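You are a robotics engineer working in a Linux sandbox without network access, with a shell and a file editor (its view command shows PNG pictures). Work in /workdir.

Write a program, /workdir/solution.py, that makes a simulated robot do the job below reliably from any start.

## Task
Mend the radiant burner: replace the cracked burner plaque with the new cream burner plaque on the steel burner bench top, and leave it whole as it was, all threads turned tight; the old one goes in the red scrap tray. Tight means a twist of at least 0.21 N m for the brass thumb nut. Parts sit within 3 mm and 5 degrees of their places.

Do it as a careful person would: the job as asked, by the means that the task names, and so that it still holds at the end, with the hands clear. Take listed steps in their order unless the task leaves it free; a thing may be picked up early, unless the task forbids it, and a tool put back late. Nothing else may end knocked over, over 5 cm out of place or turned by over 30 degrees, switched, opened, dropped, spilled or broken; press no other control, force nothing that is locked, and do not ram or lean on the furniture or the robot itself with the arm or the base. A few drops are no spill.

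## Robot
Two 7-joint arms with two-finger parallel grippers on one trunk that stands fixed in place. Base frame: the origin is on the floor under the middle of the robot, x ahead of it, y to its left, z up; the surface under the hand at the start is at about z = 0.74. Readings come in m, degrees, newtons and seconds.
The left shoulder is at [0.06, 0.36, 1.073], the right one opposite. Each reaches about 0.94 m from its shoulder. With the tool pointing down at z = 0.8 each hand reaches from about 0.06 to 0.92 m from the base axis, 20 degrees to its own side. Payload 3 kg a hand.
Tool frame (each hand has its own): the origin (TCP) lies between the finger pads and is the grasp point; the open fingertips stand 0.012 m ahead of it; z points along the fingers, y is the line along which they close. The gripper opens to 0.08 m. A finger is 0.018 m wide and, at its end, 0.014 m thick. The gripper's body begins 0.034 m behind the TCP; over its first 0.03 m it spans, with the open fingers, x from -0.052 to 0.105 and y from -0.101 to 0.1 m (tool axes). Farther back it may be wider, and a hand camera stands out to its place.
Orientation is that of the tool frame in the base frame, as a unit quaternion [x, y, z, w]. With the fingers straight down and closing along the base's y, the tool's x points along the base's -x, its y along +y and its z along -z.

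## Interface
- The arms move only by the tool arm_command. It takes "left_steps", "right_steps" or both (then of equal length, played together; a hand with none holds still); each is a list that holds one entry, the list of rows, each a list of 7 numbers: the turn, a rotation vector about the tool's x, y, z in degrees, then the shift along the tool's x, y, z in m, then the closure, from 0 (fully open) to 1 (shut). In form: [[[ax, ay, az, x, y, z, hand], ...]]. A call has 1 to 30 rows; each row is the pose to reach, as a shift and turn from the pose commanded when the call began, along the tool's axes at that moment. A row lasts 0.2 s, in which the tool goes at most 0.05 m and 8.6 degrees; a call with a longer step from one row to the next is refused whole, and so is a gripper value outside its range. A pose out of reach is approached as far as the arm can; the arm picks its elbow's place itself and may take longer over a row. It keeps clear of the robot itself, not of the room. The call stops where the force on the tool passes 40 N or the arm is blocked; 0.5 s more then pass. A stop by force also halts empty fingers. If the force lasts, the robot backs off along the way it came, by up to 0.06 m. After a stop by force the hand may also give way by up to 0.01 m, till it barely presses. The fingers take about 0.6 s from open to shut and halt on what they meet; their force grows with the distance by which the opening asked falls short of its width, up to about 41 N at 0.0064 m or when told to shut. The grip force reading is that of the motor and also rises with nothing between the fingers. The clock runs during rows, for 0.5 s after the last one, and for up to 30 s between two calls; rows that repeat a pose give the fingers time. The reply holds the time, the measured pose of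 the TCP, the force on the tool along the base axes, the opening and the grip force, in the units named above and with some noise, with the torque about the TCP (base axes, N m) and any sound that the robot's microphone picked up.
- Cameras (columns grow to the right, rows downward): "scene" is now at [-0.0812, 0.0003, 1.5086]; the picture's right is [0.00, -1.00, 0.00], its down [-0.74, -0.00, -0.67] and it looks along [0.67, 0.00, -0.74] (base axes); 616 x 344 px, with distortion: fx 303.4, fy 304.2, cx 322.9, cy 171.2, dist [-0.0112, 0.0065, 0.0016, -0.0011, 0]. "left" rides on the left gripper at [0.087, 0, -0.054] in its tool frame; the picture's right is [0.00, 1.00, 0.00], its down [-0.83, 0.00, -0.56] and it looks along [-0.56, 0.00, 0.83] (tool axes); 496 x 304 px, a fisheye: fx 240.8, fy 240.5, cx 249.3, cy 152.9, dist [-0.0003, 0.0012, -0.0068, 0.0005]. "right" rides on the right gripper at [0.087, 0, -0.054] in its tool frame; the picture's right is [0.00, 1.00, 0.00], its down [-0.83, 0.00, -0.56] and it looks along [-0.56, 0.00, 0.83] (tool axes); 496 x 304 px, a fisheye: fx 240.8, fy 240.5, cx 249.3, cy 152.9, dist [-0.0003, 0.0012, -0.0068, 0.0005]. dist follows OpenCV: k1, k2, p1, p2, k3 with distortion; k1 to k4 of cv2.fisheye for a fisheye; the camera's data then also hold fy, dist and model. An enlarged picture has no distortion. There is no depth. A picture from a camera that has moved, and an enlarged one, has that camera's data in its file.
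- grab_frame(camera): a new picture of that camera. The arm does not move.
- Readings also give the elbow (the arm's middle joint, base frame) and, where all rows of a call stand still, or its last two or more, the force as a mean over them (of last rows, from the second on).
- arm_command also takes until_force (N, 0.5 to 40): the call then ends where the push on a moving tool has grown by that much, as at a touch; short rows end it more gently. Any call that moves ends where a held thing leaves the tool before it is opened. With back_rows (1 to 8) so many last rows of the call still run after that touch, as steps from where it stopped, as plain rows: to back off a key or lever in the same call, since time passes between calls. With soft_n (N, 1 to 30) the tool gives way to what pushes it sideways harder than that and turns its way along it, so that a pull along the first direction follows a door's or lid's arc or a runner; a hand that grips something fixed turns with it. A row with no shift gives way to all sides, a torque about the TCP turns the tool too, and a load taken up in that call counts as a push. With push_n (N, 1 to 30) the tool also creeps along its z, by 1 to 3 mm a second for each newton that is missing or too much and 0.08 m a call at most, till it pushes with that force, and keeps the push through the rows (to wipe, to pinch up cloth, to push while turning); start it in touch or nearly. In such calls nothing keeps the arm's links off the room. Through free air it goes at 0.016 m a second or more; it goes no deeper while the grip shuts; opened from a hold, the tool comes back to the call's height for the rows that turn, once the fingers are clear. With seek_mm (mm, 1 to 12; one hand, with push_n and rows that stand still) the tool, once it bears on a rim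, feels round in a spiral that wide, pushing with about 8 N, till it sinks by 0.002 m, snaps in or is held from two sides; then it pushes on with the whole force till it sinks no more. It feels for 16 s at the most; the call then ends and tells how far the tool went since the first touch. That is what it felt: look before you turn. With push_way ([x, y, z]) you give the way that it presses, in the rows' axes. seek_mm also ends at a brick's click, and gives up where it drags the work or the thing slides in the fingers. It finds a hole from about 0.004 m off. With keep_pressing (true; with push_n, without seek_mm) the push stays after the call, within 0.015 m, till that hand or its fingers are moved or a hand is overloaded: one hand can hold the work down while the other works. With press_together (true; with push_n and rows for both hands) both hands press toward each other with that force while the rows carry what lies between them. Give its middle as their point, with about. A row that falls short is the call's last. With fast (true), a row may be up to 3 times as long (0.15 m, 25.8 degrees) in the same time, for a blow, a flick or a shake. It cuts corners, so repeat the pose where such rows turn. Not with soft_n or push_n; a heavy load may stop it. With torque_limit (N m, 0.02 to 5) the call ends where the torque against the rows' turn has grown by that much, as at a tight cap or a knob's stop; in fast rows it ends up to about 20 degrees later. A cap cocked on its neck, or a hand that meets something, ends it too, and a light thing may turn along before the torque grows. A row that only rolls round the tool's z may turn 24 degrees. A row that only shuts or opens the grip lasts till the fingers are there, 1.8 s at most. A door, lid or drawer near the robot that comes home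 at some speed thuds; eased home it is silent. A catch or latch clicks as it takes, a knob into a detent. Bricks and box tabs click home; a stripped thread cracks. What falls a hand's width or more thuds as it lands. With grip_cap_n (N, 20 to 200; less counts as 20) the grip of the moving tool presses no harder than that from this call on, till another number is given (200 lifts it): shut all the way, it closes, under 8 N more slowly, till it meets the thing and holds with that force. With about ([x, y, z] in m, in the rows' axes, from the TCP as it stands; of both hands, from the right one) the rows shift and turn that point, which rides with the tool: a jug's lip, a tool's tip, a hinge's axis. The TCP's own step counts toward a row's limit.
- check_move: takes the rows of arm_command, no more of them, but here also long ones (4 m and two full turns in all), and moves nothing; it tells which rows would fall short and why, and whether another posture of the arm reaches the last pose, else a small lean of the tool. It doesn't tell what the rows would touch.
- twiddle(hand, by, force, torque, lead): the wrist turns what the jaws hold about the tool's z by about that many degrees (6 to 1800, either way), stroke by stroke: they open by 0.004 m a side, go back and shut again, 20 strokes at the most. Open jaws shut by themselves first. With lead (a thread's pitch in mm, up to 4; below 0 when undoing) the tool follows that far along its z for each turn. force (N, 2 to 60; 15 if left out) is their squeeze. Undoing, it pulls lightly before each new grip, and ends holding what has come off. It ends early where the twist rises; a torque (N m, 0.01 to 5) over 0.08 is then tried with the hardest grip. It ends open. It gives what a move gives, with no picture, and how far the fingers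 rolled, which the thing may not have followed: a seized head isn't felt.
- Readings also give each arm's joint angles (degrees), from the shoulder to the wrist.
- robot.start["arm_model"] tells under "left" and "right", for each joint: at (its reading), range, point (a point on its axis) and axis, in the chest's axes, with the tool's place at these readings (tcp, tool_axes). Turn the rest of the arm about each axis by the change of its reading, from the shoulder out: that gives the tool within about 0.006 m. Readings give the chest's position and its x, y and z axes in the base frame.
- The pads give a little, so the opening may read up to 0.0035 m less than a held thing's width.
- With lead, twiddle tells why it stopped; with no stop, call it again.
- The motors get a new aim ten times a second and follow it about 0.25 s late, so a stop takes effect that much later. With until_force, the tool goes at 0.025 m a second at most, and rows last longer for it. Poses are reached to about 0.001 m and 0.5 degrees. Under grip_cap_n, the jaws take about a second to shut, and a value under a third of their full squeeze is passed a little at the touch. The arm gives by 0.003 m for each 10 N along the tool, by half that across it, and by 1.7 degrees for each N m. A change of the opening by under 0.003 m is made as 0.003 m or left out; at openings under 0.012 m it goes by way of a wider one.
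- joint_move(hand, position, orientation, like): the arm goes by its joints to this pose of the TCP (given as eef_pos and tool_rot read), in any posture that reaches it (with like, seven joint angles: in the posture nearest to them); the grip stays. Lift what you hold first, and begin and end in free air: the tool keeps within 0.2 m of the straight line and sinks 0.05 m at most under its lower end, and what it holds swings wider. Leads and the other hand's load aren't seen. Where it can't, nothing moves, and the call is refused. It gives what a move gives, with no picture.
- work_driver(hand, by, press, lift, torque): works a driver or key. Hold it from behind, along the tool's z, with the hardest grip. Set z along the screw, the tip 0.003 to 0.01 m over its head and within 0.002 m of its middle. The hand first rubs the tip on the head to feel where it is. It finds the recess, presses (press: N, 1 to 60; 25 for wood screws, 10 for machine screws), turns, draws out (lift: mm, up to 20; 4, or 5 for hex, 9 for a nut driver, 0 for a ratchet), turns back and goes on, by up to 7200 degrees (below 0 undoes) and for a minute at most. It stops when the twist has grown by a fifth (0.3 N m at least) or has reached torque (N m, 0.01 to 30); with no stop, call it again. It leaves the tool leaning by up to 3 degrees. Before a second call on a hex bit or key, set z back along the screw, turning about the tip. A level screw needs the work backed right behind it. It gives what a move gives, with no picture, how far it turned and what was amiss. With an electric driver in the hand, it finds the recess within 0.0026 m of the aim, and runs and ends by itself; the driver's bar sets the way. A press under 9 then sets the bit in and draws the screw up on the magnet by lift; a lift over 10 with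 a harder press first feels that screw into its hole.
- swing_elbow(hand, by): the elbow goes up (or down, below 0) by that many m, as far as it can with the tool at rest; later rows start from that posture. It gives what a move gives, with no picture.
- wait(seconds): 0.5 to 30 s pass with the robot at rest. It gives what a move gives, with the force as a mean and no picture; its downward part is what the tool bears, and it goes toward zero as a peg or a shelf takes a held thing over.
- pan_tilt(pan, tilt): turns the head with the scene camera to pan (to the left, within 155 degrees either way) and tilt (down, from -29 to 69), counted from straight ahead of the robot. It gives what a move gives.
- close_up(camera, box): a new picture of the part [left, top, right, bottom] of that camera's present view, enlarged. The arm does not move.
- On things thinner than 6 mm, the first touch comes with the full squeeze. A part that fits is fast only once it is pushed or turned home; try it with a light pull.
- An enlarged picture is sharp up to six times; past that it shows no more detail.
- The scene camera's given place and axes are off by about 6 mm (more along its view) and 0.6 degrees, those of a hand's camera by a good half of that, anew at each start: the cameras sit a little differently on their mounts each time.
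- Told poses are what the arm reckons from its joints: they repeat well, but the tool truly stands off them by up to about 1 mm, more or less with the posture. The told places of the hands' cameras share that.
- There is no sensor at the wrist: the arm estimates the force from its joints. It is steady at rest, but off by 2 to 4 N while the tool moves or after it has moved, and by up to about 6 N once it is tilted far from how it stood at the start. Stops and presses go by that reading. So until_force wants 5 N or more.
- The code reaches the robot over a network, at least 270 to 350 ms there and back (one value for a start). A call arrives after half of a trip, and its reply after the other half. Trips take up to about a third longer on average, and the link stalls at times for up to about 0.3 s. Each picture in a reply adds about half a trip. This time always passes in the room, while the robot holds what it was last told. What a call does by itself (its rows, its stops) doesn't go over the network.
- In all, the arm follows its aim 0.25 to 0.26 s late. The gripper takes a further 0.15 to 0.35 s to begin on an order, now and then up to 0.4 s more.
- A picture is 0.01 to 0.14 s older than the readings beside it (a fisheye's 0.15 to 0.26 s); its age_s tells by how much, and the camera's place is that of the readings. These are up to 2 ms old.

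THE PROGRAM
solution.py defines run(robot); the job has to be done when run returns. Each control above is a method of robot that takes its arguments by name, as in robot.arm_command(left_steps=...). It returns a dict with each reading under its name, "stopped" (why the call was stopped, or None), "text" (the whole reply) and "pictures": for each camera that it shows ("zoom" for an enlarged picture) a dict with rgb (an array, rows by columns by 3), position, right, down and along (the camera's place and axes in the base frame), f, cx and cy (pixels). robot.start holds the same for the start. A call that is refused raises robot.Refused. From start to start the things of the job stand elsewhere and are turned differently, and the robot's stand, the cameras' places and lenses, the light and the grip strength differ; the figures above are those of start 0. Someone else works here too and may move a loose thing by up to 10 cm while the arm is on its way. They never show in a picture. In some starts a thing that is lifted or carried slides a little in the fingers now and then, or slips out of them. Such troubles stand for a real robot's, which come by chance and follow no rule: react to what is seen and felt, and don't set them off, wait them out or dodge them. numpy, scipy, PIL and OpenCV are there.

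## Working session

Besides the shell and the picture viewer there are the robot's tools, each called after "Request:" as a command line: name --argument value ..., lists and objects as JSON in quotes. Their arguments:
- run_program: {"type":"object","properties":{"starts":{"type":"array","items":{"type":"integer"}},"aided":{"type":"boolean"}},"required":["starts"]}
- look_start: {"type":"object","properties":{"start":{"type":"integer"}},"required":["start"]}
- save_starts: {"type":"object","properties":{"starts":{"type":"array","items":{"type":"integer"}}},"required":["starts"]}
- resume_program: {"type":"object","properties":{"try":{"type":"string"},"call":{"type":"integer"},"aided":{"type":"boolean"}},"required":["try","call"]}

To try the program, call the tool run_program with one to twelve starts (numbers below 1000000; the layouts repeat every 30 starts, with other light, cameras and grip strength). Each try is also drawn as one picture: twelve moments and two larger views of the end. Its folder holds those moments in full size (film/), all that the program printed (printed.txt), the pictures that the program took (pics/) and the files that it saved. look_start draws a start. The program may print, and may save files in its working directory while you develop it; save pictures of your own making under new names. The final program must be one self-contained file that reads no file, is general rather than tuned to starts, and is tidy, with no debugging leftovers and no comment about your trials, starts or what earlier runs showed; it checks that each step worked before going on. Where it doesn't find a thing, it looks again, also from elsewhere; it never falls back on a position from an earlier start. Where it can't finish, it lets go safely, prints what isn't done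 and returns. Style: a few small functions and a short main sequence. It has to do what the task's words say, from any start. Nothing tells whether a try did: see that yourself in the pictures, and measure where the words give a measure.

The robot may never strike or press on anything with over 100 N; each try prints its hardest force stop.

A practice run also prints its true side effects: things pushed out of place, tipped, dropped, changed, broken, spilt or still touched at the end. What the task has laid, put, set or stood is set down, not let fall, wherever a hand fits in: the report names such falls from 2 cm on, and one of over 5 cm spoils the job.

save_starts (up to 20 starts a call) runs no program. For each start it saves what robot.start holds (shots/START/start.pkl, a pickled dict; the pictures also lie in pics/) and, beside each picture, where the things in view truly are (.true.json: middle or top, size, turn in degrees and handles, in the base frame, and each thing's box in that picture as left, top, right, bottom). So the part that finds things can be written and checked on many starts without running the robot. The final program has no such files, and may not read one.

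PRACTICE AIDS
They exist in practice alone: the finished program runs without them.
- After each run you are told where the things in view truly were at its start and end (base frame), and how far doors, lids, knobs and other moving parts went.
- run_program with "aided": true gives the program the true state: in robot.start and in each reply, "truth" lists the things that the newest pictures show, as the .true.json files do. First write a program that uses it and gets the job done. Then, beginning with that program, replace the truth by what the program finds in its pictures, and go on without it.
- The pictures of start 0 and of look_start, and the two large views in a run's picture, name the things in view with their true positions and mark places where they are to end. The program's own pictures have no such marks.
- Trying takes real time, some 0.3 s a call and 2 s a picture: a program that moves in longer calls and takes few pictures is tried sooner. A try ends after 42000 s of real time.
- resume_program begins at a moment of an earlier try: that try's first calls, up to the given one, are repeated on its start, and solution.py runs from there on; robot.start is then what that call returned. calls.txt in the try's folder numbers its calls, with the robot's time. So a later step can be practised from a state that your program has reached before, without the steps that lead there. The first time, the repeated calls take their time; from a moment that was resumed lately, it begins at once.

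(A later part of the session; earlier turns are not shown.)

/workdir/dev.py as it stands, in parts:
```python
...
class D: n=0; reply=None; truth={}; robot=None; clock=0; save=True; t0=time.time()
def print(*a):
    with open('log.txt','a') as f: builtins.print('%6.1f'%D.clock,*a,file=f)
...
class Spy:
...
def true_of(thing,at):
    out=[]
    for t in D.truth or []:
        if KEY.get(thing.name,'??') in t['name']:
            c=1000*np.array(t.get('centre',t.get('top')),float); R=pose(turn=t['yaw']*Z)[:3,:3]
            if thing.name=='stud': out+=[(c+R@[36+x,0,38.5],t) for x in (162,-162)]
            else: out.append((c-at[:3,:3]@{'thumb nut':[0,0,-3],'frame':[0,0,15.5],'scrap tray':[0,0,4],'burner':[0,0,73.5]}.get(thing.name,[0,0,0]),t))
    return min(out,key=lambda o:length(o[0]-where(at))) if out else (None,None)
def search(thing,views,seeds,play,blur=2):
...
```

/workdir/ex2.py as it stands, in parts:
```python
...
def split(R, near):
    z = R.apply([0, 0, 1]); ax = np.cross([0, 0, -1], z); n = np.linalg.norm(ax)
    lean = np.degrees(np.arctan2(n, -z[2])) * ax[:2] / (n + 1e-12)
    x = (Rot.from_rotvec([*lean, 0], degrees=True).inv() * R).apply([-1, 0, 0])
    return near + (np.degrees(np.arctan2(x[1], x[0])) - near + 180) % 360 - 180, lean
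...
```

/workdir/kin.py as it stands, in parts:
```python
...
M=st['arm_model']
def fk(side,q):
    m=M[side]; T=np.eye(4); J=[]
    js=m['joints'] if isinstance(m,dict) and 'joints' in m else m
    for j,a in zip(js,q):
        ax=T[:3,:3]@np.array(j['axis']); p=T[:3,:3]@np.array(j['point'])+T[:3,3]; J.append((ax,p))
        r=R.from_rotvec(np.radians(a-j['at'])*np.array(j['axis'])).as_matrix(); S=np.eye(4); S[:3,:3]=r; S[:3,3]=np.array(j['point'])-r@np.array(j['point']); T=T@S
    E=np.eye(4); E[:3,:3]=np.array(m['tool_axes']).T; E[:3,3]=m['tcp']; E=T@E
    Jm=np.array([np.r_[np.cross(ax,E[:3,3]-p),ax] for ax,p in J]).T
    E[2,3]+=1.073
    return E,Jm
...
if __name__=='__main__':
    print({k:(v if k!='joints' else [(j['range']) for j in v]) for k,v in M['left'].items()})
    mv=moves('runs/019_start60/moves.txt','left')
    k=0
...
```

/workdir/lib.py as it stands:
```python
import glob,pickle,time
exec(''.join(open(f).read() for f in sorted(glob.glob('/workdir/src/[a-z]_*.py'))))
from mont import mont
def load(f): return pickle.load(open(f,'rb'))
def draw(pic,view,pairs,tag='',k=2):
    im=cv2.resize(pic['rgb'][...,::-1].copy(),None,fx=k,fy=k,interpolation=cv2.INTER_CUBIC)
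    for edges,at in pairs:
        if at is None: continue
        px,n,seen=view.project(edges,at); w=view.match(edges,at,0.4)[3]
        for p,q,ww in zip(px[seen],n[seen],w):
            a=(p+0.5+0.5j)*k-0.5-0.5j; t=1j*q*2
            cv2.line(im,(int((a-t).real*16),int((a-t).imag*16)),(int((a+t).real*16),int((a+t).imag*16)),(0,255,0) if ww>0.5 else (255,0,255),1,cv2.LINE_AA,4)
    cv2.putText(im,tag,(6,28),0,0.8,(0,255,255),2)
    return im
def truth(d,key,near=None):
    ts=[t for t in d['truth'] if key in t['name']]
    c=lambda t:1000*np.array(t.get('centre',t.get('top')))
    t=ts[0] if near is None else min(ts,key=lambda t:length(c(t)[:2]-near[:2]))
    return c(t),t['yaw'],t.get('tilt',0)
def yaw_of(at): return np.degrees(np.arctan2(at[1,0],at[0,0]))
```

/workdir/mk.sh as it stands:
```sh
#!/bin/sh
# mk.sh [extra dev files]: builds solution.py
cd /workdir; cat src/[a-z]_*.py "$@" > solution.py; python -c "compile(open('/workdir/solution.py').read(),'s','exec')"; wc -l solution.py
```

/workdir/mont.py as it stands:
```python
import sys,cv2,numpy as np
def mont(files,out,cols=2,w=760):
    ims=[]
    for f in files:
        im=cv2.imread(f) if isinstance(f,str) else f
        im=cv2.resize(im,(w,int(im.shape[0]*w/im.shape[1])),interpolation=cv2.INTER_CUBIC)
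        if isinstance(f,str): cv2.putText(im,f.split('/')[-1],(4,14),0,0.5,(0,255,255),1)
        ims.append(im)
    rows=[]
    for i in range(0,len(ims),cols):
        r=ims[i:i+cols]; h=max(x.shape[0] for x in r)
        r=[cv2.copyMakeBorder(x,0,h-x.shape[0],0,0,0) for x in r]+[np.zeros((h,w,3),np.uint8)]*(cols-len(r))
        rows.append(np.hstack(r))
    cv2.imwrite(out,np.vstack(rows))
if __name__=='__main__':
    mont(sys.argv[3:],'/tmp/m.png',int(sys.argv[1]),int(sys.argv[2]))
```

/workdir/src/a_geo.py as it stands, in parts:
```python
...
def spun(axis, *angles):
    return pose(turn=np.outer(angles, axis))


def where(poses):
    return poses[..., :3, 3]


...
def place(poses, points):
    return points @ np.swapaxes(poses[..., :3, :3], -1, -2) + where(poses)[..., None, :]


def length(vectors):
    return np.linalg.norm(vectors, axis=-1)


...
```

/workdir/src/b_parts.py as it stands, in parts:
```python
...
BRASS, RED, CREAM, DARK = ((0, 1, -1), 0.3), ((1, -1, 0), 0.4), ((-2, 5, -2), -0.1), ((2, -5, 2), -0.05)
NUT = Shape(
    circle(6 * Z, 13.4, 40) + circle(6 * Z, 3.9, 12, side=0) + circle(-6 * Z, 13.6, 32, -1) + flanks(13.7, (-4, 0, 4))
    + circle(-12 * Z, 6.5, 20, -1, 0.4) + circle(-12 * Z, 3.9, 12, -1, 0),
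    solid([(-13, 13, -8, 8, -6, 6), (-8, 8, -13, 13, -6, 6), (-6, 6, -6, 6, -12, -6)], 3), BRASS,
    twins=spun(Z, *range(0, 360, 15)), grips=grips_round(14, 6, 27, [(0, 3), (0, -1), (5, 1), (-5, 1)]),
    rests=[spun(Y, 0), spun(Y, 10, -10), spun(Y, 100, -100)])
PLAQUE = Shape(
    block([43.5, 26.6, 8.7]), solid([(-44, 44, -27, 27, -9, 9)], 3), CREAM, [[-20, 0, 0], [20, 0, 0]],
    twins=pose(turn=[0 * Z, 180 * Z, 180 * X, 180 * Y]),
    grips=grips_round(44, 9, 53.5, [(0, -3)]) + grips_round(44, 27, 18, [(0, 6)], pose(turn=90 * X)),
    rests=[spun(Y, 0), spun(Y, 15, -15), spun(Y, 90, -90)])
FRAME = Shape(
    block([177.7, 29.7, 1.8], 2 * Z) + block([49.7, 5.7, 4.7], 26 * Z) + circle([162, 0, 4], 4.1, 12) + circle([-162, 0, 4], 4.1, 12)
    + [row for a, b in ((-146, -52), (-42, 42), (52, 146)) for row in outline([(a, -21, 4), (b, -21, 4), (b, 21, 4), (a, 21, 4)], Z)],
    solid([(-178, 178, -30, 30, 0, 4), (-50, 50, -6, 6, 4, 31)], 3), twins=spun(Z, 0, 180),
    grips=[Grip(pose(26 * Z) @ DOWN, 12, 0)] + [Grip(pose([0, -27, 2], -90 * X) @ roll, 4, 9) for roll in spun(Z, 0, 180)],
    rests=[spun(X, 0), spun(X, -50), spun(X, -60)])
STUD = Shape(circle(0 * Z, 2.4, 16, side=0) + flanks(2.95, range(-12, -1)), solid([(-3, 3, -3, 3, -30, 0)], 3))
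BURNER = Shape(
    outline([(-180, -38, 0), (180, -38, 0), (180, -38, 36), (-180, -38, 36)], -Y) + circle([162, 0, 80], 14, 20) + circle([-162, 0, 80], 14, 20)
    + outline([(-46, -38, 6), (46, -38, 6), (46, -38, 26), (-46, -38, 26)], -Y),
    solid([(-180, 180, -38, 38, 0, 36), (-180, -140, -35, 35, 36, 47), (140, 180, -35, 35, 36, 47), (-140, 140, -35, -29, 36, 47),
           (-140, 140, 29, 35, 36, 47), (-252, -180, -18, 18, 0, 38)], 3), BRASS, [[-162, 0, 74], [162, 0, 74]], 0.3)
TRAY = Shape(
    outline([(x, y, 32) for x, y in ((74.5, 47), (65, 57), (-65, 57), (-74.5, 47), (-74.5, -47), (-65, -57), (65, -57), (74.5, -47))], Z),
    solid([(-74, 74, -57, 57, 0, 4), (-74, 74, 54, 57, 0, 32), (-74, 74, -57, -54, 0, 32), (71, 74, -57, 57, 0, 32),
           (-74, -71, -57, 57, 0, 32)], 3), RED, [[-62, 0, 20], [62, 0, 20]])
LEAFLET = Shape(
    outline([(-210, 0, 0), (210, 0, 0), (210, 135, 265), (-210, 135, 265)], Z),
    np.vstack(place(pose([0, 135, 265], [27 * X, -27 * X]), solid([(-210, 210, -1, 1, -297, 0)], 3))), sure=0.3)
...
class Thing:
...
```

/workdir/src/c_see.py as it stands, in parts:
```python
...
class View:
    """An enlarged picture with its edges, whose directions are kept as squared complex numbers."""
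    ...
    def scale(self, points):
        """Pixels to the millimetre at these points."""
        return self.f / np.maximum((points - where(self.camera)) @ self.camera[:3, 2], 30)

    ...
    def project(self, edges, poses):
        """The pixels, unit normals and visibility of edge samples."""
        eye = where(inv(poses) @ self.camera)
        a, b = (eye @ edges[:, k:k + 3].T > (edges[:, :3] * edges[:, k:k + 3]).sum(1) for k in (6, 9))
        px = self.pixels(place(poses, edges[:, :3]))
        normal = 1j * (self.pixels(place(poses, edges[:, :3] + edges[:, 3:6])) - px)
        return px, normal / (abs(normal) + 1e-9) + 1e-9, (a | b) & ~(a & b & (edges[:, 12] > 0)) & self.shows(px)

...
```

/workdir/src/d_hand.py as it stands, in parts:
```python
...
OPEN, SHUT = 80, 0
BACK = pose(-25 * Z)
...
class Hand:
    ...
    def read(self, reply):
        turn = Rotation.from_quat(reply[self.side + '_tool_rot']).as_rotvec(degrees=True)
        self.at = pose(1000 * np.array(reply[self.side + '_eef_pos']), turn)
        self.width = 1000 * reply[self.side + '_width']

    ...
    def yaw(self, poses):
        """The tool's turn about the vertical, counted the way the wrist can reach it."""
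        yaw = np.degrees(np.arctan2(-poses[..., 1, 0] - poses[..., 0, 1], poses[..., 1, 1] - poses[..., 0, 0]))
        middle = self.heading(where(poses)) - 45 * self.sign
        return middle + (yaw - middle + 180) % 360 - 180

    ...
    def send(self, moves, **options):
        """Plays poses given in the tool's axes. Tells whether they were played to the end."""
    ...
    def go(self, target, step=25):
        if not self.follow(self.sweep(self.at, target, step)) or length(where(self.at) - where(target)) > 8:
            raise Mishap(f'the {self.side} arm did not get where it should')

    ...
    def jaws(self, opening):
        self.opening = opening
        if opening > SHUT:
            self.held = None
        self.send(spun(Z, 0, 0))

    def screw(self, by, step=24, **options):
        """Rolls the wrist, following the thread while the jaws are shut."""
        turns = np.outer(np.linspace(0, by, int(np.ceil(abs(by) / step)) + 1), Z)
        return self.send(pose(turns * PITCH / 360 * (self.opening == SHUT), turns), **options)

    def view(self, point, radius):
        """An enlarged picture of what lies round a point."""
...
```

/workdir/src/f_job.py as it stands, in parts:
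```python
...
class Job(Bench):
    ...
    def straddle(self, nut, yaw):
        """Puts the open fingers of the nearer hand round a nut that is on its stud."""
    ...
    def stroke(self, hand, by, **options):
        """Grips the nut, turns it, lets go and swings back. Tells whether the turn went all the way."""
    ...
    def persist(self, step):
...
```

```bash
cd /workdir && python - <<'E'
s=open('kin.py').read()
s=s.replace("js=m['joints'] if isinstance(m,dict) and 'joints' in m else m","js=[dict(at=a,point=p,axis=x) for a,p,x in zip(m['at'],m['point'],m['axis'])]")
s=s.replace("    print({k:(v if k!='joints' else [(j['range']) for j in v]) for k,v in M['left'].items()})\n","    print(M['right']['range'],M['right']['axis'][0])\n")
open('kin.py','w').write(s)
E
python kin.py
```

```text
[[-164.0, 164.0], [-99.0, 99.0], [-164.0, 164.0], [6.0, 174.0], [-164.0, 164.0], [-33.0, 179.0], [-209.0, 119.0]] [0.0, 0.0, 1.0]
104.9 [724. 289. 914.] [ 26  33 -29 100  19  52  37] -> [ 33  35 -32  98  23  53  67] pinv [ 34  35 -32]
116.1 [ 420.  520. 1001.] [ 33  34 -40  89  23  65  88] -> [ 24 -31 -48 151 -28  54  -3] pinv [ 24 -31 -48]
143.8 [743. 292. 999.] [ 24 -31 -48 151 -28  54  -3] -> [ 36  34 -38  89  22  66 -37] pinv [ 37  34 -40]
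149.8 [735. 321. 884.] [ 34  42 -35  93  29  54 -41] -> [ 44  48 -50  95  42  58  40] pinv [ 44  48 -50]
156.9 [420. 520. 999.] [ 47  40 -56  91  35  68  43] -> [ 38 -41 -60 150 -41  61   8] pinv [ 38 -42 -61]
340.9 [514. 168. 999.] [ 38 -41 -60 150 -41  61   8] -> [ 94 -12 -70 134 -15  51 -20] pinv [ 96 -13 -72]
343.2 [515. 170. 856.] [ 94 -12 -70 134 -15  51 -20] -> [ 80  23 -54 137  34  34 -56] pinv [ 79  23 -53]
347.4 [512. 164. 856.] [ 80  23 -54 137  34  34 -56] -> [ 93  35 -67 135  52  42  23] pinv [ 93  35 -67]
350.5 [ 512.  164. 1000.] [ 93  35 -67 135  52  42  23] -> [118  31 -99 133  37  59  32] pinv [118  31 -99]
354.8 [ 419.  519. 1001.] [118  31 -99 133  37  59  32] -> [ 119   27 -142  152   21   51  -39] pinv [ 119   27 -142]
424.6 [ 740.  288. 1000.] [ 119   27 -142  152   21   51  -39] -> [ 147  -38 -130   89  -31   68  -26] pinv [ 148  -38 -131]
430.7 [740. 317. 884.] [ 146  -49 -130   93  -43   58  -19] -> [ 145  -48 -132   94  -41   58   67] pinv [ 154  -42 -144]
436.3 [725. 303. 885.] [ 145  -48 -132   94  -41   58   67] -> [ 134  -60 -114   96  -59   67  -53] pinv [ 134  -59 -115]
445.7 [724. 303. 818.] [ 137  -64 -120   95  -63   61  -51] -> [ 150  -50 -140   97  -41   49  108] pinv [ 150  -50 -140]
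449.9 [724. 303. 817.] [ 150  -50 -140   97  -41   49  107] -> [ 136  -66 -118   95  -65   62  -51] pinv [ 136  -64 -119]
454.0 [724. 303. 818.] [ 136  -65 -118   95  -65   62  -51] -> [ 147  -52 -136   97  -45   50  110] pinv [ 148  -51 -137]
458.0 [725. 302. 818.] [ 147  -52 -136   97  -45   50  110] -> [ 135  -66 -117   95  -66   63  -52] pinv [ 135  -66 -117]
462.1 [724. 304. 818.] [ 135  -66 -117   95  -66   63  -51] -> [ 147  -52 -136   97  -45   51  109] pinv [ 146  -52 -135]
466.4 [724. 303. 819.] [ 147  -52 -136   97  -45   51  109] -> [ 135  -66 -117   95  -66   63  -52] pinv [ 135  -66 -117]
470.6 [724. 303. 819.] [ 135  -66 -117   95  -66   63  -52] -> [ 146  -52 -135   97  -46   51  109] pinv [ 146  -52 -135]
474.6 [724. 302. 819.] [ 146  -52 -135   97  -46   51  109] -> [ 135  -66 -117   95  -66   63  -52] pinv [ 135  -66 -117]
478.7 [725. 304. 819.] [ 135  -66 -117   95  -66   63  -51] -> [ 147  -52 -135   97  -45   51  109] pinv [ 146  -52 -135]
```

```bash
cd /workdir && cat > t4.py <<'E'
from kin import *
lim=np.array(M['left']['range'])
def tool(x,y,z,yaw,lean=0):
    T=np.eye(4); T[:3,:3]=(R.from_euler('z',yaw,degrees=True)*R.from_euler('y',180+lean,degrees=True)).as_matrix(); T[:3,3]=np.array([x,y,z])/1000; return T
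def err(E,T): return np.r_[T[:3,3]-E[:3,3],R.from_matrix(T[:3,:3]@E[:3,:3].T).as_rotvec()]
def ik(T,like):
    q=np.array(like,float)
    for i in range(40):
        E,J=fk('left',q); P=J.T@np.linalg.inv(J@J.T+1e-4*np.eye(6)); d=np.degrees(P@err(E,T))+(0.5*(np.eye(7)-P@J)@(like-q) if i<32 else 0)
        q+=d*min(1,20/abs(d).max())
    return q
def path(q,pts):
    out=[q.copy()]; q=q.copy()
    for a,b in zip(pts,pts[1:]):
        n=int(max(np.linalg.norm((b-a)[:3])/12,abs(b[3]-a[3])/5))+2
        for t in np.linspace(0,1,n)[1:]:
            E,J=fk('left',q); q+=np.degrees(J.T@np.linalg.solve(J@J.T+1e-4*np.eye(6),err(E,tool(*(a+t*(b-a)))))); out.append(q.copy())
    return np.array(out)
rng=np.random.default_rng(0); head=lambda p:np.degrees(np.arctan2(p[1]-360,p[0]-60))
cases=[]
while len(cases)<70:
    a=np.array([rng.uniform(360,620),rng.uniform(-200,480),760,0]); b=np.array([rng.uniform(625,775),rng.uniform(-120,350),800,-90*rng.integers(2)])
    a[3]=head(a)+rng.uniform(-90,90)
    if abs(a[3]-b[3])>100 or not all(300<np.hypot(p[0]-60,p[1]-360)<780 for p in (a,b)): continue
    cases.append((a,b) if rng.random()<0.6 else (b,a))
up=lambda p,z:np.r_[p[:2],z,p[3]]
for d1,q2,q3 in ((0,20,0),(-25,30,25),(-45,35,45),(-70,40,60),(25,30,-25)):
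  for via in (0,620):
    bad=[];mq=[];e=[]
    for a,b in cases:
        v=up(a,1000)
        if via: v[:2]=[60,360]+(a[:2]-[60,360])*via/np.hypot(a[0]-60,a[1]-360)
        like=np.array([-head(a)+d1,q2,q3,110,-0.8*q3,60,a[3]-head(a)])
        q=ik(tool(*v),like); P=path(q,[v,up(a,1000),a,up(a,860),up(b,860),b])
        m=np.minimum(P-lim[:,0],lim[:,1]-P).min(0); bad.append(m); mq.append(abs(P[:,[0,2]]).max(0))
    bad=np.array(bad); print((d1,q2,q3),via,'viol per joint',(bad<3).sum(0),'q1,q3 max pct',np.percentile(mq,[50,90,100],axis=0).round().T.tolist())
E
time python t4.py
```

```text
(0, 20, 0) 0 viol per joint [0 0 0 3 0 0 0] q1,q3 max pct [[32.0, 47.0, 59.0], [7.0, 18.0, 28.0]]
(0, 20, 0) 620 viol per joint [0 0 0 3 0 0 0] q1,q3 max pct [[32.0, 47.0, 59.0], [7.0, 18.0, 28.0]]
(-25, 30, 25) 0 viol per joint [0 0 0 3 0 0 0] q1,q3 max pct [[22.0, 34.0, 40.0], [28.0, 36.0, 46.0]]
(-25, 30, 25) 620 viol per joint [0 0 0 3 0 0 0] q1,q3 max pct [[23.0, 38.0, 54.0], [30.0, 40.0, 57.0]]
(-45, 35, 45) 0 viol per joint [0 0 0 3 0 0 0] q1,q3 max pct [[30.0, 52.0, 73.0], [49.0, 54.0, 75.0]]
(-45, 35, 45) 620 viol per joint [0 0 0 3 0 0 0] q1,q3 max pct [[38.0, 71.0, 134.0], [55.0, 67.0, 140.0]]
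(-70, 40, 60) 0 viol per joint [0 0 0 0 0 0 3] q1,q3 max pct [[54.0, 104.0, 131.0], [73.0, 109.0, 122.0]]
(-70, 40, 60) 620 viol per joint [0 0 0 1 0 0 2] q1,q3 max pct [[55.0, 111.0, 133.0], [73.0, 113.0, 138.0]]
(25, 30, -25) 0 viol per joint [0 0 0 3 0 0 0] q1,q3 max pct [[55.0, 70.0, 84.0], [28.0, 41.0, 70.0]]
(25, 30, -25) 620 viol per joint [0 0 0 3 0 0 0] q1,q3 max pct [[56.0, 74.0, 86.0], [30.0, 42.0, 69.0]]
real	0m25.219s
user	0m25.385s
sys	0m0.028s
```

```bash
cd /workdir && cat > sv.py <<'E'
from lib import *
import sys
SH={'thumb nut':NUT,'frame':FRAME,'cracked plaque':PLAQUE._replace(tint=DARK),'new plaque':PLAQUE,'scrap tray':TRAY,'stud':STUD,'burner':BURNER,'leaflet':LEAFLET}
def views(d): return [View(*v) for v in d['views']]
if __name__=='__main__':
    ims=[]
    for a in sys.argv[3:]:
        raw=a.endswith('r'); a=a.rstrip('r'); run,s,n=a.split(':'); d=load('runs/%s_start%s/s%03d.pkl'%(run,s,int(n))); t=Thing(d['name'],SH[d['name']])
        for v,r in zip(views(d),d['views']): ims.append(draw(r[0],v,[] if raw else [(t.edges,d['at'])],'%s %.2f'%(a,d['s'])))
    w=int(sys.argv[2]); c=int(sys.argv[1])
    ims=[cv2.resize(im,(w,int(w*im.shape[0]/im.shape[1])),interpolation=cv2.INTER_AREA) for im in ims]
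    h=max(im.shape[0] for im in ims); ims=[np.pad(im,((0,h-im.shape[0]),(0,0),(0,0))) for im in ims]; ims+=[ims[0]*0]*(-len(ims)%c)
    cv2.imwrite('/tmp/m.png',np.vstack([np.hstack(ims[k:k+c]) for k in range(0,len(ims),c)]))
E
python sv.py 2 800 019:61:44 019:67:44
```

```text
(no output)
```

View /tmp/m.png

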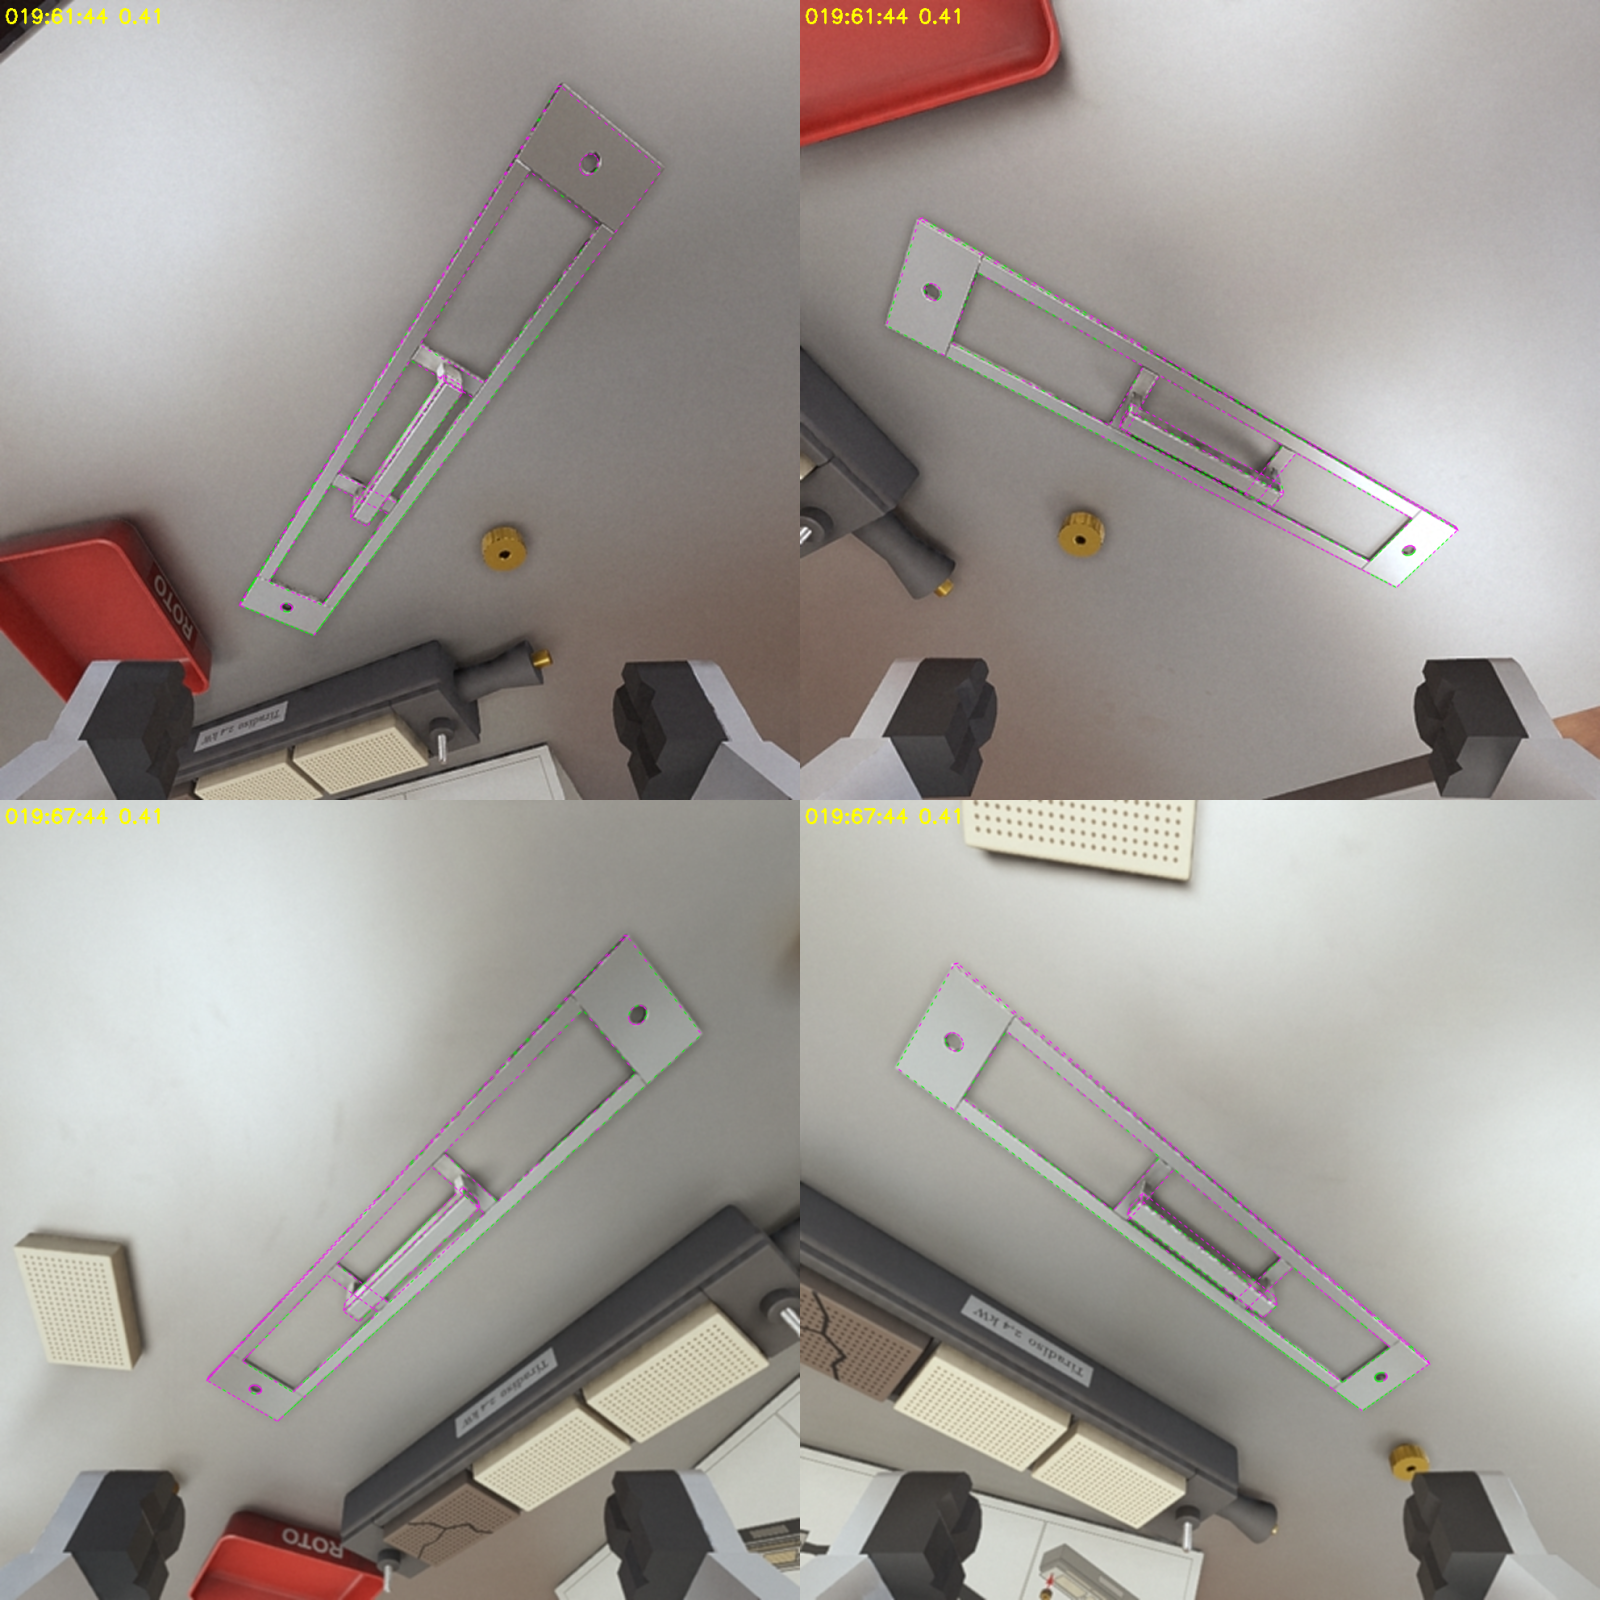

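```bash
cd /workdir && cat > t5.py <<'E'
from sv import *
import re,collections
rows=collections.defaultdict(list)
def samples(v,edges,at):
    px,n,seen=v.project(edges,at); px,n=px[seen,None],n[seen,None]
    sig=np.maximum(0.4*v.scale(place(at,edges[seen,:3])),1.2)[:,None]; span=np.ceil(2.5*sig.max(initial=1)); st=np.arange(-span,span+1)
    e=v.read(v.edges,px+n*st)/n**2; g=np.exp(-0.5*(st/sig)**2)
    w3=np.minimum((np.maximum(e.real,0)**3*g).sum(1),1)
    w1=np.minimum(2*(np.maximum(e.real-abs(e.imag),0)*g).max(1),1)
    w2=np.minimum(4*(np.maximum(e.real-2*abs(e.imag),0)*g).max(1),1)
    return n[:,0],np.c_[w3,w1,w2]
def sup(vs,edges,at):
    out=[]
    S=[samples(v,edges,at) for v in vs]; W=np.vstack([w for n,w in S]); out=list(W.sum(0)/max(len(W),0.15*len(edges)*len(vs)))
    th=np.exp(1j*np.radians(np.arange(0,180,15)))
    per=[]
    for n,w in S:
        k=((n[:,None]/th).real)**8; per.append(((k.T@w+0.0)/(k.sum(0)[:,None]+3)))
    out+=list(np.mean([p.min(0) for p in per],0)); out+=list(np.mean([np.sqrt(p).mean(0)**2 for p in per],0))
    return out
if __name__=='__main__':
  for run in sorted(glob.glob('runs/01[89]_*')):
    for l in open(run+'/log.txt'):
        m=re.search(r' S(\d+) (inspect|near|pick_up|check_hold) (.*?) \d\.\d\d .*err (\[.*?\])',l)
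        if m and m[3]!='stud':
            d=load(run+'/s%s.pkl'%m[1]); t=Thing(d['name'],SH[d['name']]); e=length(np.array(eval(m[4])))
            if 5<e<25: continue
            rows[(d['name'].split()[-1],m[2],e<=5)].append(sup(views(d),t.edges,d['at']))
  for k in sorted(rows):
    r=np.array(rows[k]); print(k,len(r),np.round(r.min(0) if k[2] else r.max(0),2),np.round(np.median(r,0),2))
E
time python t5.py
```

```text
('frame', 'check_hold', np.True_) 19 [0.32 0.47 0.51 0.24 0.35 0.38 0.3  0.45 0.48] [0.4  0.61 0.65 0.31 0.46 0.51 0.36 0.55 0.6 ]
('frame', 'inspect', np.False_) 47 [0.61 0.8  0.82 0.13 0.22 0.23 0.32 0.46 0.44] [0.5  0.63 0.64 0.01 0.03 0.03 0.21 0.32 0.33]
('frame', 'inspect', np.True_) 66 [0.33 0.59 0.62 0.19 0.38 0.4  0.3  0.53 0.56] [0.48 0.73 0.76 0.29 0.49 0.52 0.41 0.64 0.66]
('frame', 'near', np.False_) 25 [0.58 0.74 0.76 0.11 0.15 0.15 0.31 0.43 0.44] [0.42 0.57 0.6  0.01 0.03 0.03 0.19 0.28 0.3 ]
('frame', 'near', np.True_) 19 [0.34 0.63 0.65 0.18 0.42 0.43 0.29 0.55 0.59] [0.42 0.69 0.73 0.26 0.48 0.5  0.37 0.62 0.65]
('frame', 'pick_up', np.False_) 9 [0.58 0.69 0.69 0.15 0.22 0.26 0.36 0.45 0.47] [0.56 0.67 0.68 0.01 0.04 0.05 0.26 0.34 0.36]
('frame', 'pick_up', np.True_) 26 [0.33 0.54 0.58 0.25 0.41 0.44 0.33 0.52 0.55] [0.42 0.61 0.64 0.34 0.52 0.54 0.39 0.58 0.61]
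('nut', 'check_hold', np.True_) 38 [0.49 0.7  0.7  0.33 0.51 0.49 0.41 0.6  0.6 ] [0.63 0.79 0.81 0.42 0.59 0.62 0.53 0.68 0.69]
('nut', 'inspect', np.True_) 157 [0.45 0.62 0.62 0.33 0.45 0.43 0.39 0.53 0.54] [0.58 0.71 0.72 0.44 0.55 0.56 0.5  0.62 0.63]
('nut', 'near', np.True_) 3 [0.2  0.32 0.32 0.12 0.19 0.18 0.17 0.27 0.27] [0.26 0.4  0.38 0.15 0.25 0.26 0.23 0.35 0.33]
('nut', 'pick_up', np.True_) 41 [0.56 0.71 0.73 0.39 0.52 0.51 0.49 0.62 0.63] [0.66 0.78 0.8  0.49 0.6  0.63 0.56 0.68 0.69]
('plaque', 'check_hold', np.True_) 19 [0.47 0.68 0.71 0.25 0.46 0.51 0.41 0.59 0.62] [0.6  0.81 0.84 0.4  0.63 0.62 0.52 0.71 0.73]
('plaque', 'inspect', np.False_) 2 [0.13 0.24 0.27 0.04 0.11 0.12 0.09 0.18 0.2 ] [0.08 0.17 0.2  0.02 0.07 0.08 0.05 0.13 0.15]
('plaque', 'inspect', np.True_) 103 [0.47 0.7  0.72 0.23 0.34 0.37 0.39 0.57 0.6 ] [0.65 0.87 0.89 0.4  0.56 0.59 0.56 0.74 0.76]
('plaque', 'near', np.True_) 2 [0.52 0.68 0.69 0.24 0.34 0.36 0.42 0.56 0.57] [0.59 0.74 0.76 0.29 0.4  0.41 0.49 0.62 0.64]
('plaque', 'pick_up', np.True_) 19 [0.44 0.56 0.55 0.15 0.25 0.23 0.37 0.47 0.47] [0.68 0.86 0.89 0.43 0.57 0.57 0.58 0.74 0.76]
('tray', 'inspect', np.True_) 85 [0.62 0.83 0.87 0.33 0.47 0.52 0.54 0.71 0.76] [0.74 0.89 0.91 0.47 0.59 0.61 0.65 0.78 0.8 ]
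real	0m24.748s
user	0m21.411s
sys	0m3.143s
```

```bash
cd /workdir && for s in 63 69 71; do echo == $s; sed -n '/STEP fit frame True/,$p' runs/019_start$s/log.txt | grep -v 'scrap tray\|PLAN\|PICKED\|STEP fit\|pick_up' | cut -c1-165 | tail -22; done; grep -h ' stud ' runs/019_*/log.txt | awk '{print $5}' | sort | tr '\n' ' '
```

```text
== 63
1267.1   S068 inspect thumb nut 0.60 [505.3,319.4,751.5] yaw -24.0 tilt 1.0 | err [0.4,-0.6,-0.5] yaw -104.0 tilt 0 0s
1278.4   S069 inspect stud 0.48 [625.5,201.2,816.6] yaw 117.0 tilt 3.7 | err [-0.5,-0.8,0.1] yaw -90.0 tilt 0 1s
1297.1   S071 check_hold thumb nut 0.62 [625.9,200.5,862.1] yaw -17.9 tilt 0.2 | err [0.8,-0.5,0.1] yaw -107.0 tilt 0 0s
1309.7    | l until=7 [625.6,201.1,822.5] F [2.0,1.0,3.0] Tz -0.04 stop r 9: TOUCH
1309.7 PUT True [-0.2,0.1,0.4]
1312.7 STEP tighten thumb nut False real 1054
1320.3   S072 inspect thumb nut 0.61 [625.0,200.7,820.1] yaw 13.2 tilt 1.4 | err [-0.0,-0.2,0.1] yaw -103.0 tilt 1 0s
1363.7    | l torqu=0.3 [624.3,201.6,822.0] F [2.0,2.0,2.0] Tz 0.01 stop r 6: torque grew by amount asked; commanded pose is now measured one
1374.1    | l torqu=0.3 [624.8,201.6,822.1] F [2.0,2.0,0.0] Tz 0.06 stop r 16: torque grew by amount asked; commanded pose is now measured one
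1389.0   S073 inspect thumb nut 0.59 [624.7,201.3,817.9] yaw 43.5 tilt 0.3 | err [0.7,-0.7,-0.1] yaw -4.0 tilt 0 0s
1389.0 STEP tighten thumb nut False real 1115
1396.9   S074 inspect thumb nut 0.55 [624.8,201.1,818.0] yaw 10.7 tilt 0.5 | err [0.8,-0.9,-0.0] yaw -4.0 tilt 0 0s
1429.0    | l torqu=0.3 [624.6,201.8,820.1] F [1.0,2.0,1.0] Tz -0.19 stop r 6: torque grew by amount asked; commanded pose is now measured one
1436.6    | l torqu=0.3 [625.4,201.7,819.8] F [-0.0,3.0,2.0] Tz 0.07 stop r 7: torque grew by amount asked; commanded pose is now measured one
1451.5   S075 inspect thumb nut 0.60 [625.6,201.3,816.6] yaw -8.9 tilt 0.6 | err [0.6,-0.7,-0.4] yaw -85.0 tilt 0 0s
1451.5 STEP tighten thumb nut False real 1162
1459.9   S076 inspect thumb nut 0.58 [625.4,201.2,816.9] yaw -2.5 tilt 0.6 | err [0.4,-0.8,-0.1] yaw -85.0 tilt 0 0s
1527.0    | l torqu=0.3 [624.8,201.4,817.7] F [1.0,2.0,2.0] Tz -0.2 stop r 4: torque grew by amount asked; commanded pose is now measured one
1535.8    | l torqu=0.3 [624.6,201.2,817.8] F [-0.0,4.0,2.0] Tz -0.15 stop r 9: torque grew by amount asked; commanded pose is now measured one
1550.3   S077 inspect thumb nut 0.54 [625.6,201.2,813.8] yaw 7.3 tilt 1.0 | err [0.6,-0.8,-0.2] yaw -61.0 tilt 0 0s
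1550.3 STEP tighten thumb nut True real 1248
1550.3 The burner is mended.
== 69
1098.0 PUT True [0.1,-0.1,0.6]
1101.2 STEP tighten thumb nut False real 838
1109.1   S068 inspect thumb nut 0.57 [725.4,-122.8,821.1] yaw 59.9 tilt 0.7 | err [0.4,-0.8,1.1] yaw -55.0 tilt 0 0s
1245.4    | r torqu=0.3 [724.7,-122.7,817.5] F [1.0,1.0,1.0] Tz -0.08 stop r 3: torque grew by amount asked; commanded pose is now measured one
1251.4    | r torqu=0.3 [724.6,-122.5,817.2] F [1.0,0.0,1.0] Tz -0.01 stop r 3: torque grew by amount asked; commanded pose is now measured one
1265.9   S069 inspect thumb nut 0.60 [725.0,-123.2,814.6] yaw -69.3 tilt 0.3 | err [1.1,-0.2,1.6] yaw 92.0 tilt 0 0s
1265.9 STEP tighten thumb nut True real 970
1286.0   S070 inspect thumb nut 0.65 [604.5,300.0,752.1] yaw -66.9 tilt 0.5 | err [0.5,0.1,0.1] yaw 117.0 tilt 0 0s
1297.4   S071 inspect stud 0.58 [724.8,201.1,817.1] yaw 139.4 tilt 1.8 | err [0.8,0.1,0.6] yaw -90.0 tilt 0 1s
1316.2   S073 check_hold thumb nut 0.66 [725.0,200.3,862.0] yaw -20.3 tilt 0.9 | err [1.0,-0.7,-0.0] yaw 105.0 tilt 1 0s
1328.8    | l until=7 [724.3,201.1,823.9] F [-0.0,1.0,3.0] Tz 0.1 stop r 9: TOUCH
1328.8 PUT True [0.2,-0.2,0.5]
1331.9 STEP tighten thumb nut False real 1010
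1340.2   S074 inspect thumb nut 0.63 [723.9,200.8,820.9] yaw -63.3 tilt 1.5 | err [-0.1,-0.1,0.9] yaw 110.0 tilt 1 0s
1435.1    | l torqu=0.3 [723.5,201.1,820.0] F [-1.0,1.0,0.0] Tz 0.22 stop r 5: torque grew by amount asked; commanded pose is now measured one
1449.2 STEP tighten thumb nut False real 1108
1459.7   S075 inspect thumb nut 0.64 [724.1,201.1,816.1] yaw 39.5 tilt 0.5 | err [0.1,0.1,1.1] yaw -72.0 tilt 0 0s
1483.6    | l torqu=0.3 [724.2,201.6,818.3] F [0.0,1.0,3.0] Tz 0.19 stop r 4: torque grew by amount asked; commanded pose is now measured one
1493.3    | l torqu=0.3 [724.6,201.8,818.3] F [-2.0,1.0,1.0] Tz 0.19 stop r 12: torque grew by amount asked; commanded pose is now measured one
1508.3   S076 inspect thumb nut 0.61 [724.2,201.0,815.4] yaw 74.9 tilt 0.8 | err [0.2,0.0,0.4] yaw 67.0 tilt 0 0s
1508.3 STEP tighten thumb nut True real 1149
1508.3 The burner is mended.
== 71
1614.6   S095 check_hold thumb nut 0.80 [576.1,351.2,796.3] yaw -153.7 tilt 9.3 | err [-0.3,1.0,0.3] yaw -81.0 tilt 10 0s
1627.3    | l until=7 [569.3,345.1,758.6] F [2.0,1.0,-1.0] Tz 0.24 stop r 6: TOUCH
1627.3 PUT True [0.0,-0.5,0.2]
1630.6 STEP tighten thumb nut False real 1250
1645.5   S096 inspect thumb nut 0.62 [573.5,347.9,751.8] yaw -115.4 tilt 1.0 | err [0.5,-0.1,-0.2] yaw -78.0 tilt 0 0s
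1656.7   S097 inspect stud 0.51 [675.5,352.4,816.8] yaw 142.7 tilt 4.2 | err [0.5,0.4,0.3] yaw -90.0 tilt 0 1s
1675.1   S099 check_hold thumb nut 0.60 [675.7,352.2,862.4] yaw -1.7 tilt 0.9 | err [0.7,0.1,-0.6] yaw -83.0 tilt 1 0s
1688.0    | l until=7 [676.2,352.3,822.9] F [1.0,0.0,-1.0] Tz 0.16 stop r 9: TOUCH
1688.0 PUT True [0.3,0.2,-0.4]
1691.3 STEP tighten thumb nut False real 1290
1700.0   S100 inspect thumb nut 0.59 [675.2,352.5,820.0] yaw -24.1 tilt 1.3 | err [0.2,0.5,0.0] yaw -79.0 tilt 1 0s
1768.7    | l torqu=0.3 [675.2,352.1,820.5] F [-2.0,2.0,-2.0] Tz 0.19 stop r 4: torque grew by amount asked; commanded pose is now measured one
1783.0 STEP tighten thumb nut False real 1371
1794.9   S101 inspect thumb nut 0.59 [675.7,352.2,816.5] yaw -57.8 tilt 0.3 | err [0.7,0.2,-0.5] yaw -81.0 tilt 0 0s
1813.8    | l torqu=0.3 [675.8,352.0,818.8] F [1.0,-0.0,-3.0] Tz 0.19 stop r 8: torque grew by amount asked; commanded pose is now measured one
1830.5 STEP tighten thumb nut False real 1404
1842.2   S102 inspect thumb nut 0.57 [676.3,352.3,815.7] yaw -51.0 tilt 0.7 | err [0.3,0.3,-0.3] yaw 51.0 tilt 0 1s
1869.1    | l torqu=0.3 [675.7,351.9,818.2] F [-2.0,-1.0,-0.0] Tz 0.2 stop r 8: torque grew by amount asked; commanded pose is now measured one
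1876.6    | l torqu=0.3 [675.5,352.3,818.5] F [0.0,0.0,-1.0] Tz 0.08 stop r 4: torque grew by amount asked; commanded pose is now measured one
1891.2   S103 inspect thumb nut 0.59 [675.7,352.4,815.2] yaw 45.0 tilt 0.3 | err [-0.2,0.3,0.2] yaw 89.0 tilt 0 0s
1891.2 STEP tighten thumb nut True real 1447
1891.2 The burner is mended.
0.46 0.48 0.51 0.51 0.54 0.54 0.55 0.56 0.56 0.56 0.58 0.59 0.61 0.61 0.64 0.64 0.66 0.68 0.69 0.71 0.71 0.71 0.71 0.71 0.72 0.72 0.72 0.72 0.73 0.73 0.73 0.73 0.74 0.74 0.74 0.75 0.75 0.76 
```

```bash
cd /workdir && cat > t6.py <<'E'
import pickle,glob,sys
for s in sys.argv[2:]:
  print('==',s); last={}
  for f in sorted(glob.glob('runs/%s_start%s/s*.pkl'%(sys.argv[1],s)))[55:]:
    d=pickle.load(open(f,'rb'))
    for t in d['truth']:
        if 'frame' in t['name'] and t['centre'][2]<0.82 and t['centre'][2]>0.8:
            c=(t['centre'][2],t['foot_top_z'],t['tilt'])
            if c!=last.get('f'): print(f[-8:-4],d['who'],d['name'],'frame',c); last['f']=c
E
python t6.py 019 63 69 71 70; awk '$1>1225 && $1<1256' runs/019_start69/moves.txt | python3 -c "
import sys,re
for l in sys.stdin:
    m=re.findall(r'\[[^\]]*\]',l[l.index('}'):]); print(l.split()[0],l.split()[2],l[l.index('{'):l.index('}')+1],m[0],m[2],m[3],m[4][-7:],'STOP' if 'stopped' in l else '')
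"; grep -n . runs/019_start69/calls.txt | awk -F: '$1>575 && $1<580' | cut -c1-200
```

```text
== 63
s061 inspect frame frame (0.813, [0.798, 0.829], 0)
s067 inspect thumb nut frame (0.816, [0.797, 0.835], 1)
s073 inspect thumb nut frame (0.815, [0.797, 0.833], 1)
s075 inspect thumb nut frame (0.815, [0.797, 0.832], 1)
s077 inspect thumb nut frame (0.813, [0.797, 0.829], 0)
== 69
s063 inspect frame frame (0.813, [0.798, 0.829], 0)
s069 inspect thumb nut frame (0.816, [0.797, 0.835], 1)
s075 inspect thumb nut frame (0.814, [0.797, 0.83], 0)
== 71
s069 inspect frame frame (0.813, [0.798, 0.829], 0)
s076 inspect thumb nut frame (0.815, [0.797, 0.833], 1)
s077 inspect thumb nut frame (0.816, [0.797, 0.835], 1)
s101 inspect thumb nut frame (0.815, [0.797, 0.832], 1)
s102 inspect thumb nut frame (0.814, [0.797, 0.831], 1)
s103 inspect thumb nut frame (0.814, [0.797, 0.83], 0)
== 70
s065 inspect frame frame (0.813, [0.798, 0.829], 0)
s071 inspect thumb nut frame (0.816, [0.797, 0.835], 1)
s077 inspect thumb nut frame (0.814, [0.797, 0.83], 0)
s079 inspect thumb nut frame (0.813, [0.797, 0.83], 0)
s080 inspect thumb nut frame (0.813, [0.797, 0.829], 0)
1226.0 2 {} [725.4,-123.0,818.3] [1.5, 0.8, 0.3] [-0.06, 0.21, 0.1] -118.0] 
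1228.4 8 {'torque_limit': 0.3} [725.0,-122.3,817.9] [1.5, 1.9, 0.3] [0.04, 0.11, 0.1] 0,48.0] 
1229.9 2 {} [725.2,-122.9,818.1] [0.7, 0.1, -0.3] [0.03, 0.17, 0.08] 0,48.0] 
1232.5 9 {} [725.4,-123.1,818.4] [2.3, 0.9, 0.7] [-0.03, 0.23, -0.04] -119.0] 
1233.9 2 {} [725.4,-123.2,818.5] [2.3, 1.4, 0.7] [-0.08, 0.23, -0.06] -119.0] 
1238.0 8 {'torque_limit': 0.3} [725.1,-122.2,817.9] [1.9, 2.8, 2.7] [-0.06, 0.18, 0.11] 0,48.0] 
1239.5 2 {} [724.8,-122.5,817.4] [1.3, -0.2, 0.4] [-0.02, 0.24, 0.01] 0,48.0] 
1242.1 9 {} [725.8,-123.1,817.5] [0.2, -0.9, 0.1] [0.02, 0.19, -0.04] -120.0] 
1243.7 2 {} [724.8,-122.8,817.5] [0.5, -0.2, -0.1] [-0.03, 0.14, -0.03] -120.0] 
1245.4 8 {'torque_limit': 0.3} [724.7,-122.7,817.5] [1.0, 0.6, 0.7] [0.09, 0.22, -0.08] ,-89.0] STOP
1246.8 2 {} [724.7,-122.8,817.5] [0.6, 0.2, 0.5] [0.04, 0.19, -0.02] ,-89.0] 
1248.4 3 {} [724.5,-122.6,817.2] [1.2, 0.0, 0.3] [0.03, 0.23, -0.11] -120.0] 
1250.0 2 {} [724.6,-122.5,817.2] [1.5, 0.0, 0.4] [0.02, 0.21, -0.1] -120.0] 
1251.4 16 {'torque_limit': 0.3} [724.6,-122.5,817.2] [1.0, 0.0, 0.6] [0.03, -0.03, -0.01] -118.0] STOP
1252.8 2 {} [724.6,-122.5,817.2] [0.7, -0.2, 0.6] [0.01, 0.01, 0.06] -118.0] 
1254.0 2 {} [724.6,-122.5,817.1] [0.0, -0.4, 0.3] [0.01, -0.05, 0.03] -120.0] 
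1255.7 4 {} [724.8,-122.7,841.8] [0.8, -1.0, -0.1] [0.14, 0.22, -0.09] -120.0] 
576:576 1165.8 s arm_command
577:577 1168.6 s arm_command
578:578 1170.1 s arm_command
579:579 1173.0 s arm_command
```

```bash
cd /workdir && cat > exp1.py <<'E'

def run(robot):
    robot=Spy(robot); D.save=False
    job=Job(robot); job.pans=iter([0,15,-15]); job.persist(job.survey); job.persist(job.take_bearings)
    def state(hand,nut):
        hand.view(where(nut.at),40)
        t=true_of(nut,nut.at)[1]; fr=[t for t in D.truth if 'frame' in t['name']]
        return t['yaw'],t['centre'][2],fr[0]['foot_top_z'] if fr else None
    def ramp(nut,tag,n=12,step=14):
        hand=job.straddle(nut,84); hand.jaws(SHUT); out=[]; y0=state(hand,nut)[0]; h0=hand.yaw(hand.at)
        for k in range(n):
            hand.screw(step,7); hand.send(spun(Z,0,0,0)); tz=D.reply[hand.side+'_wrist_torque'][2]
            s=state(hand,nut); out.append('%.0f/%.0f:%.2f'%(h0-hand.yaw(hand.at),(y0-s[0]+20)%360-20,tz))
        builtins.print(tag,hand.side[0],'F',D.reply[hand.side+'_finger_force'],' '.join(out),s,'sound' if 'sound' in D.reply['text'] else '')
        hand.jaws(38); hand.go(hand.at@BACK,10)
    for nut in job.nuts:
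        hand=job.straddle(nut,-84); job.stroke(hand,-168); builtins.print('loosened',state(hand,nut)); hand.go(hand.at@BACK,10)
    for k in range(3):
        for nut,tag in zip(job.nuts,'AB'): ramp(nut,tag+str(k))
E
./mk.sh dev.py exp1.py
```

```text
945 solution.py
```

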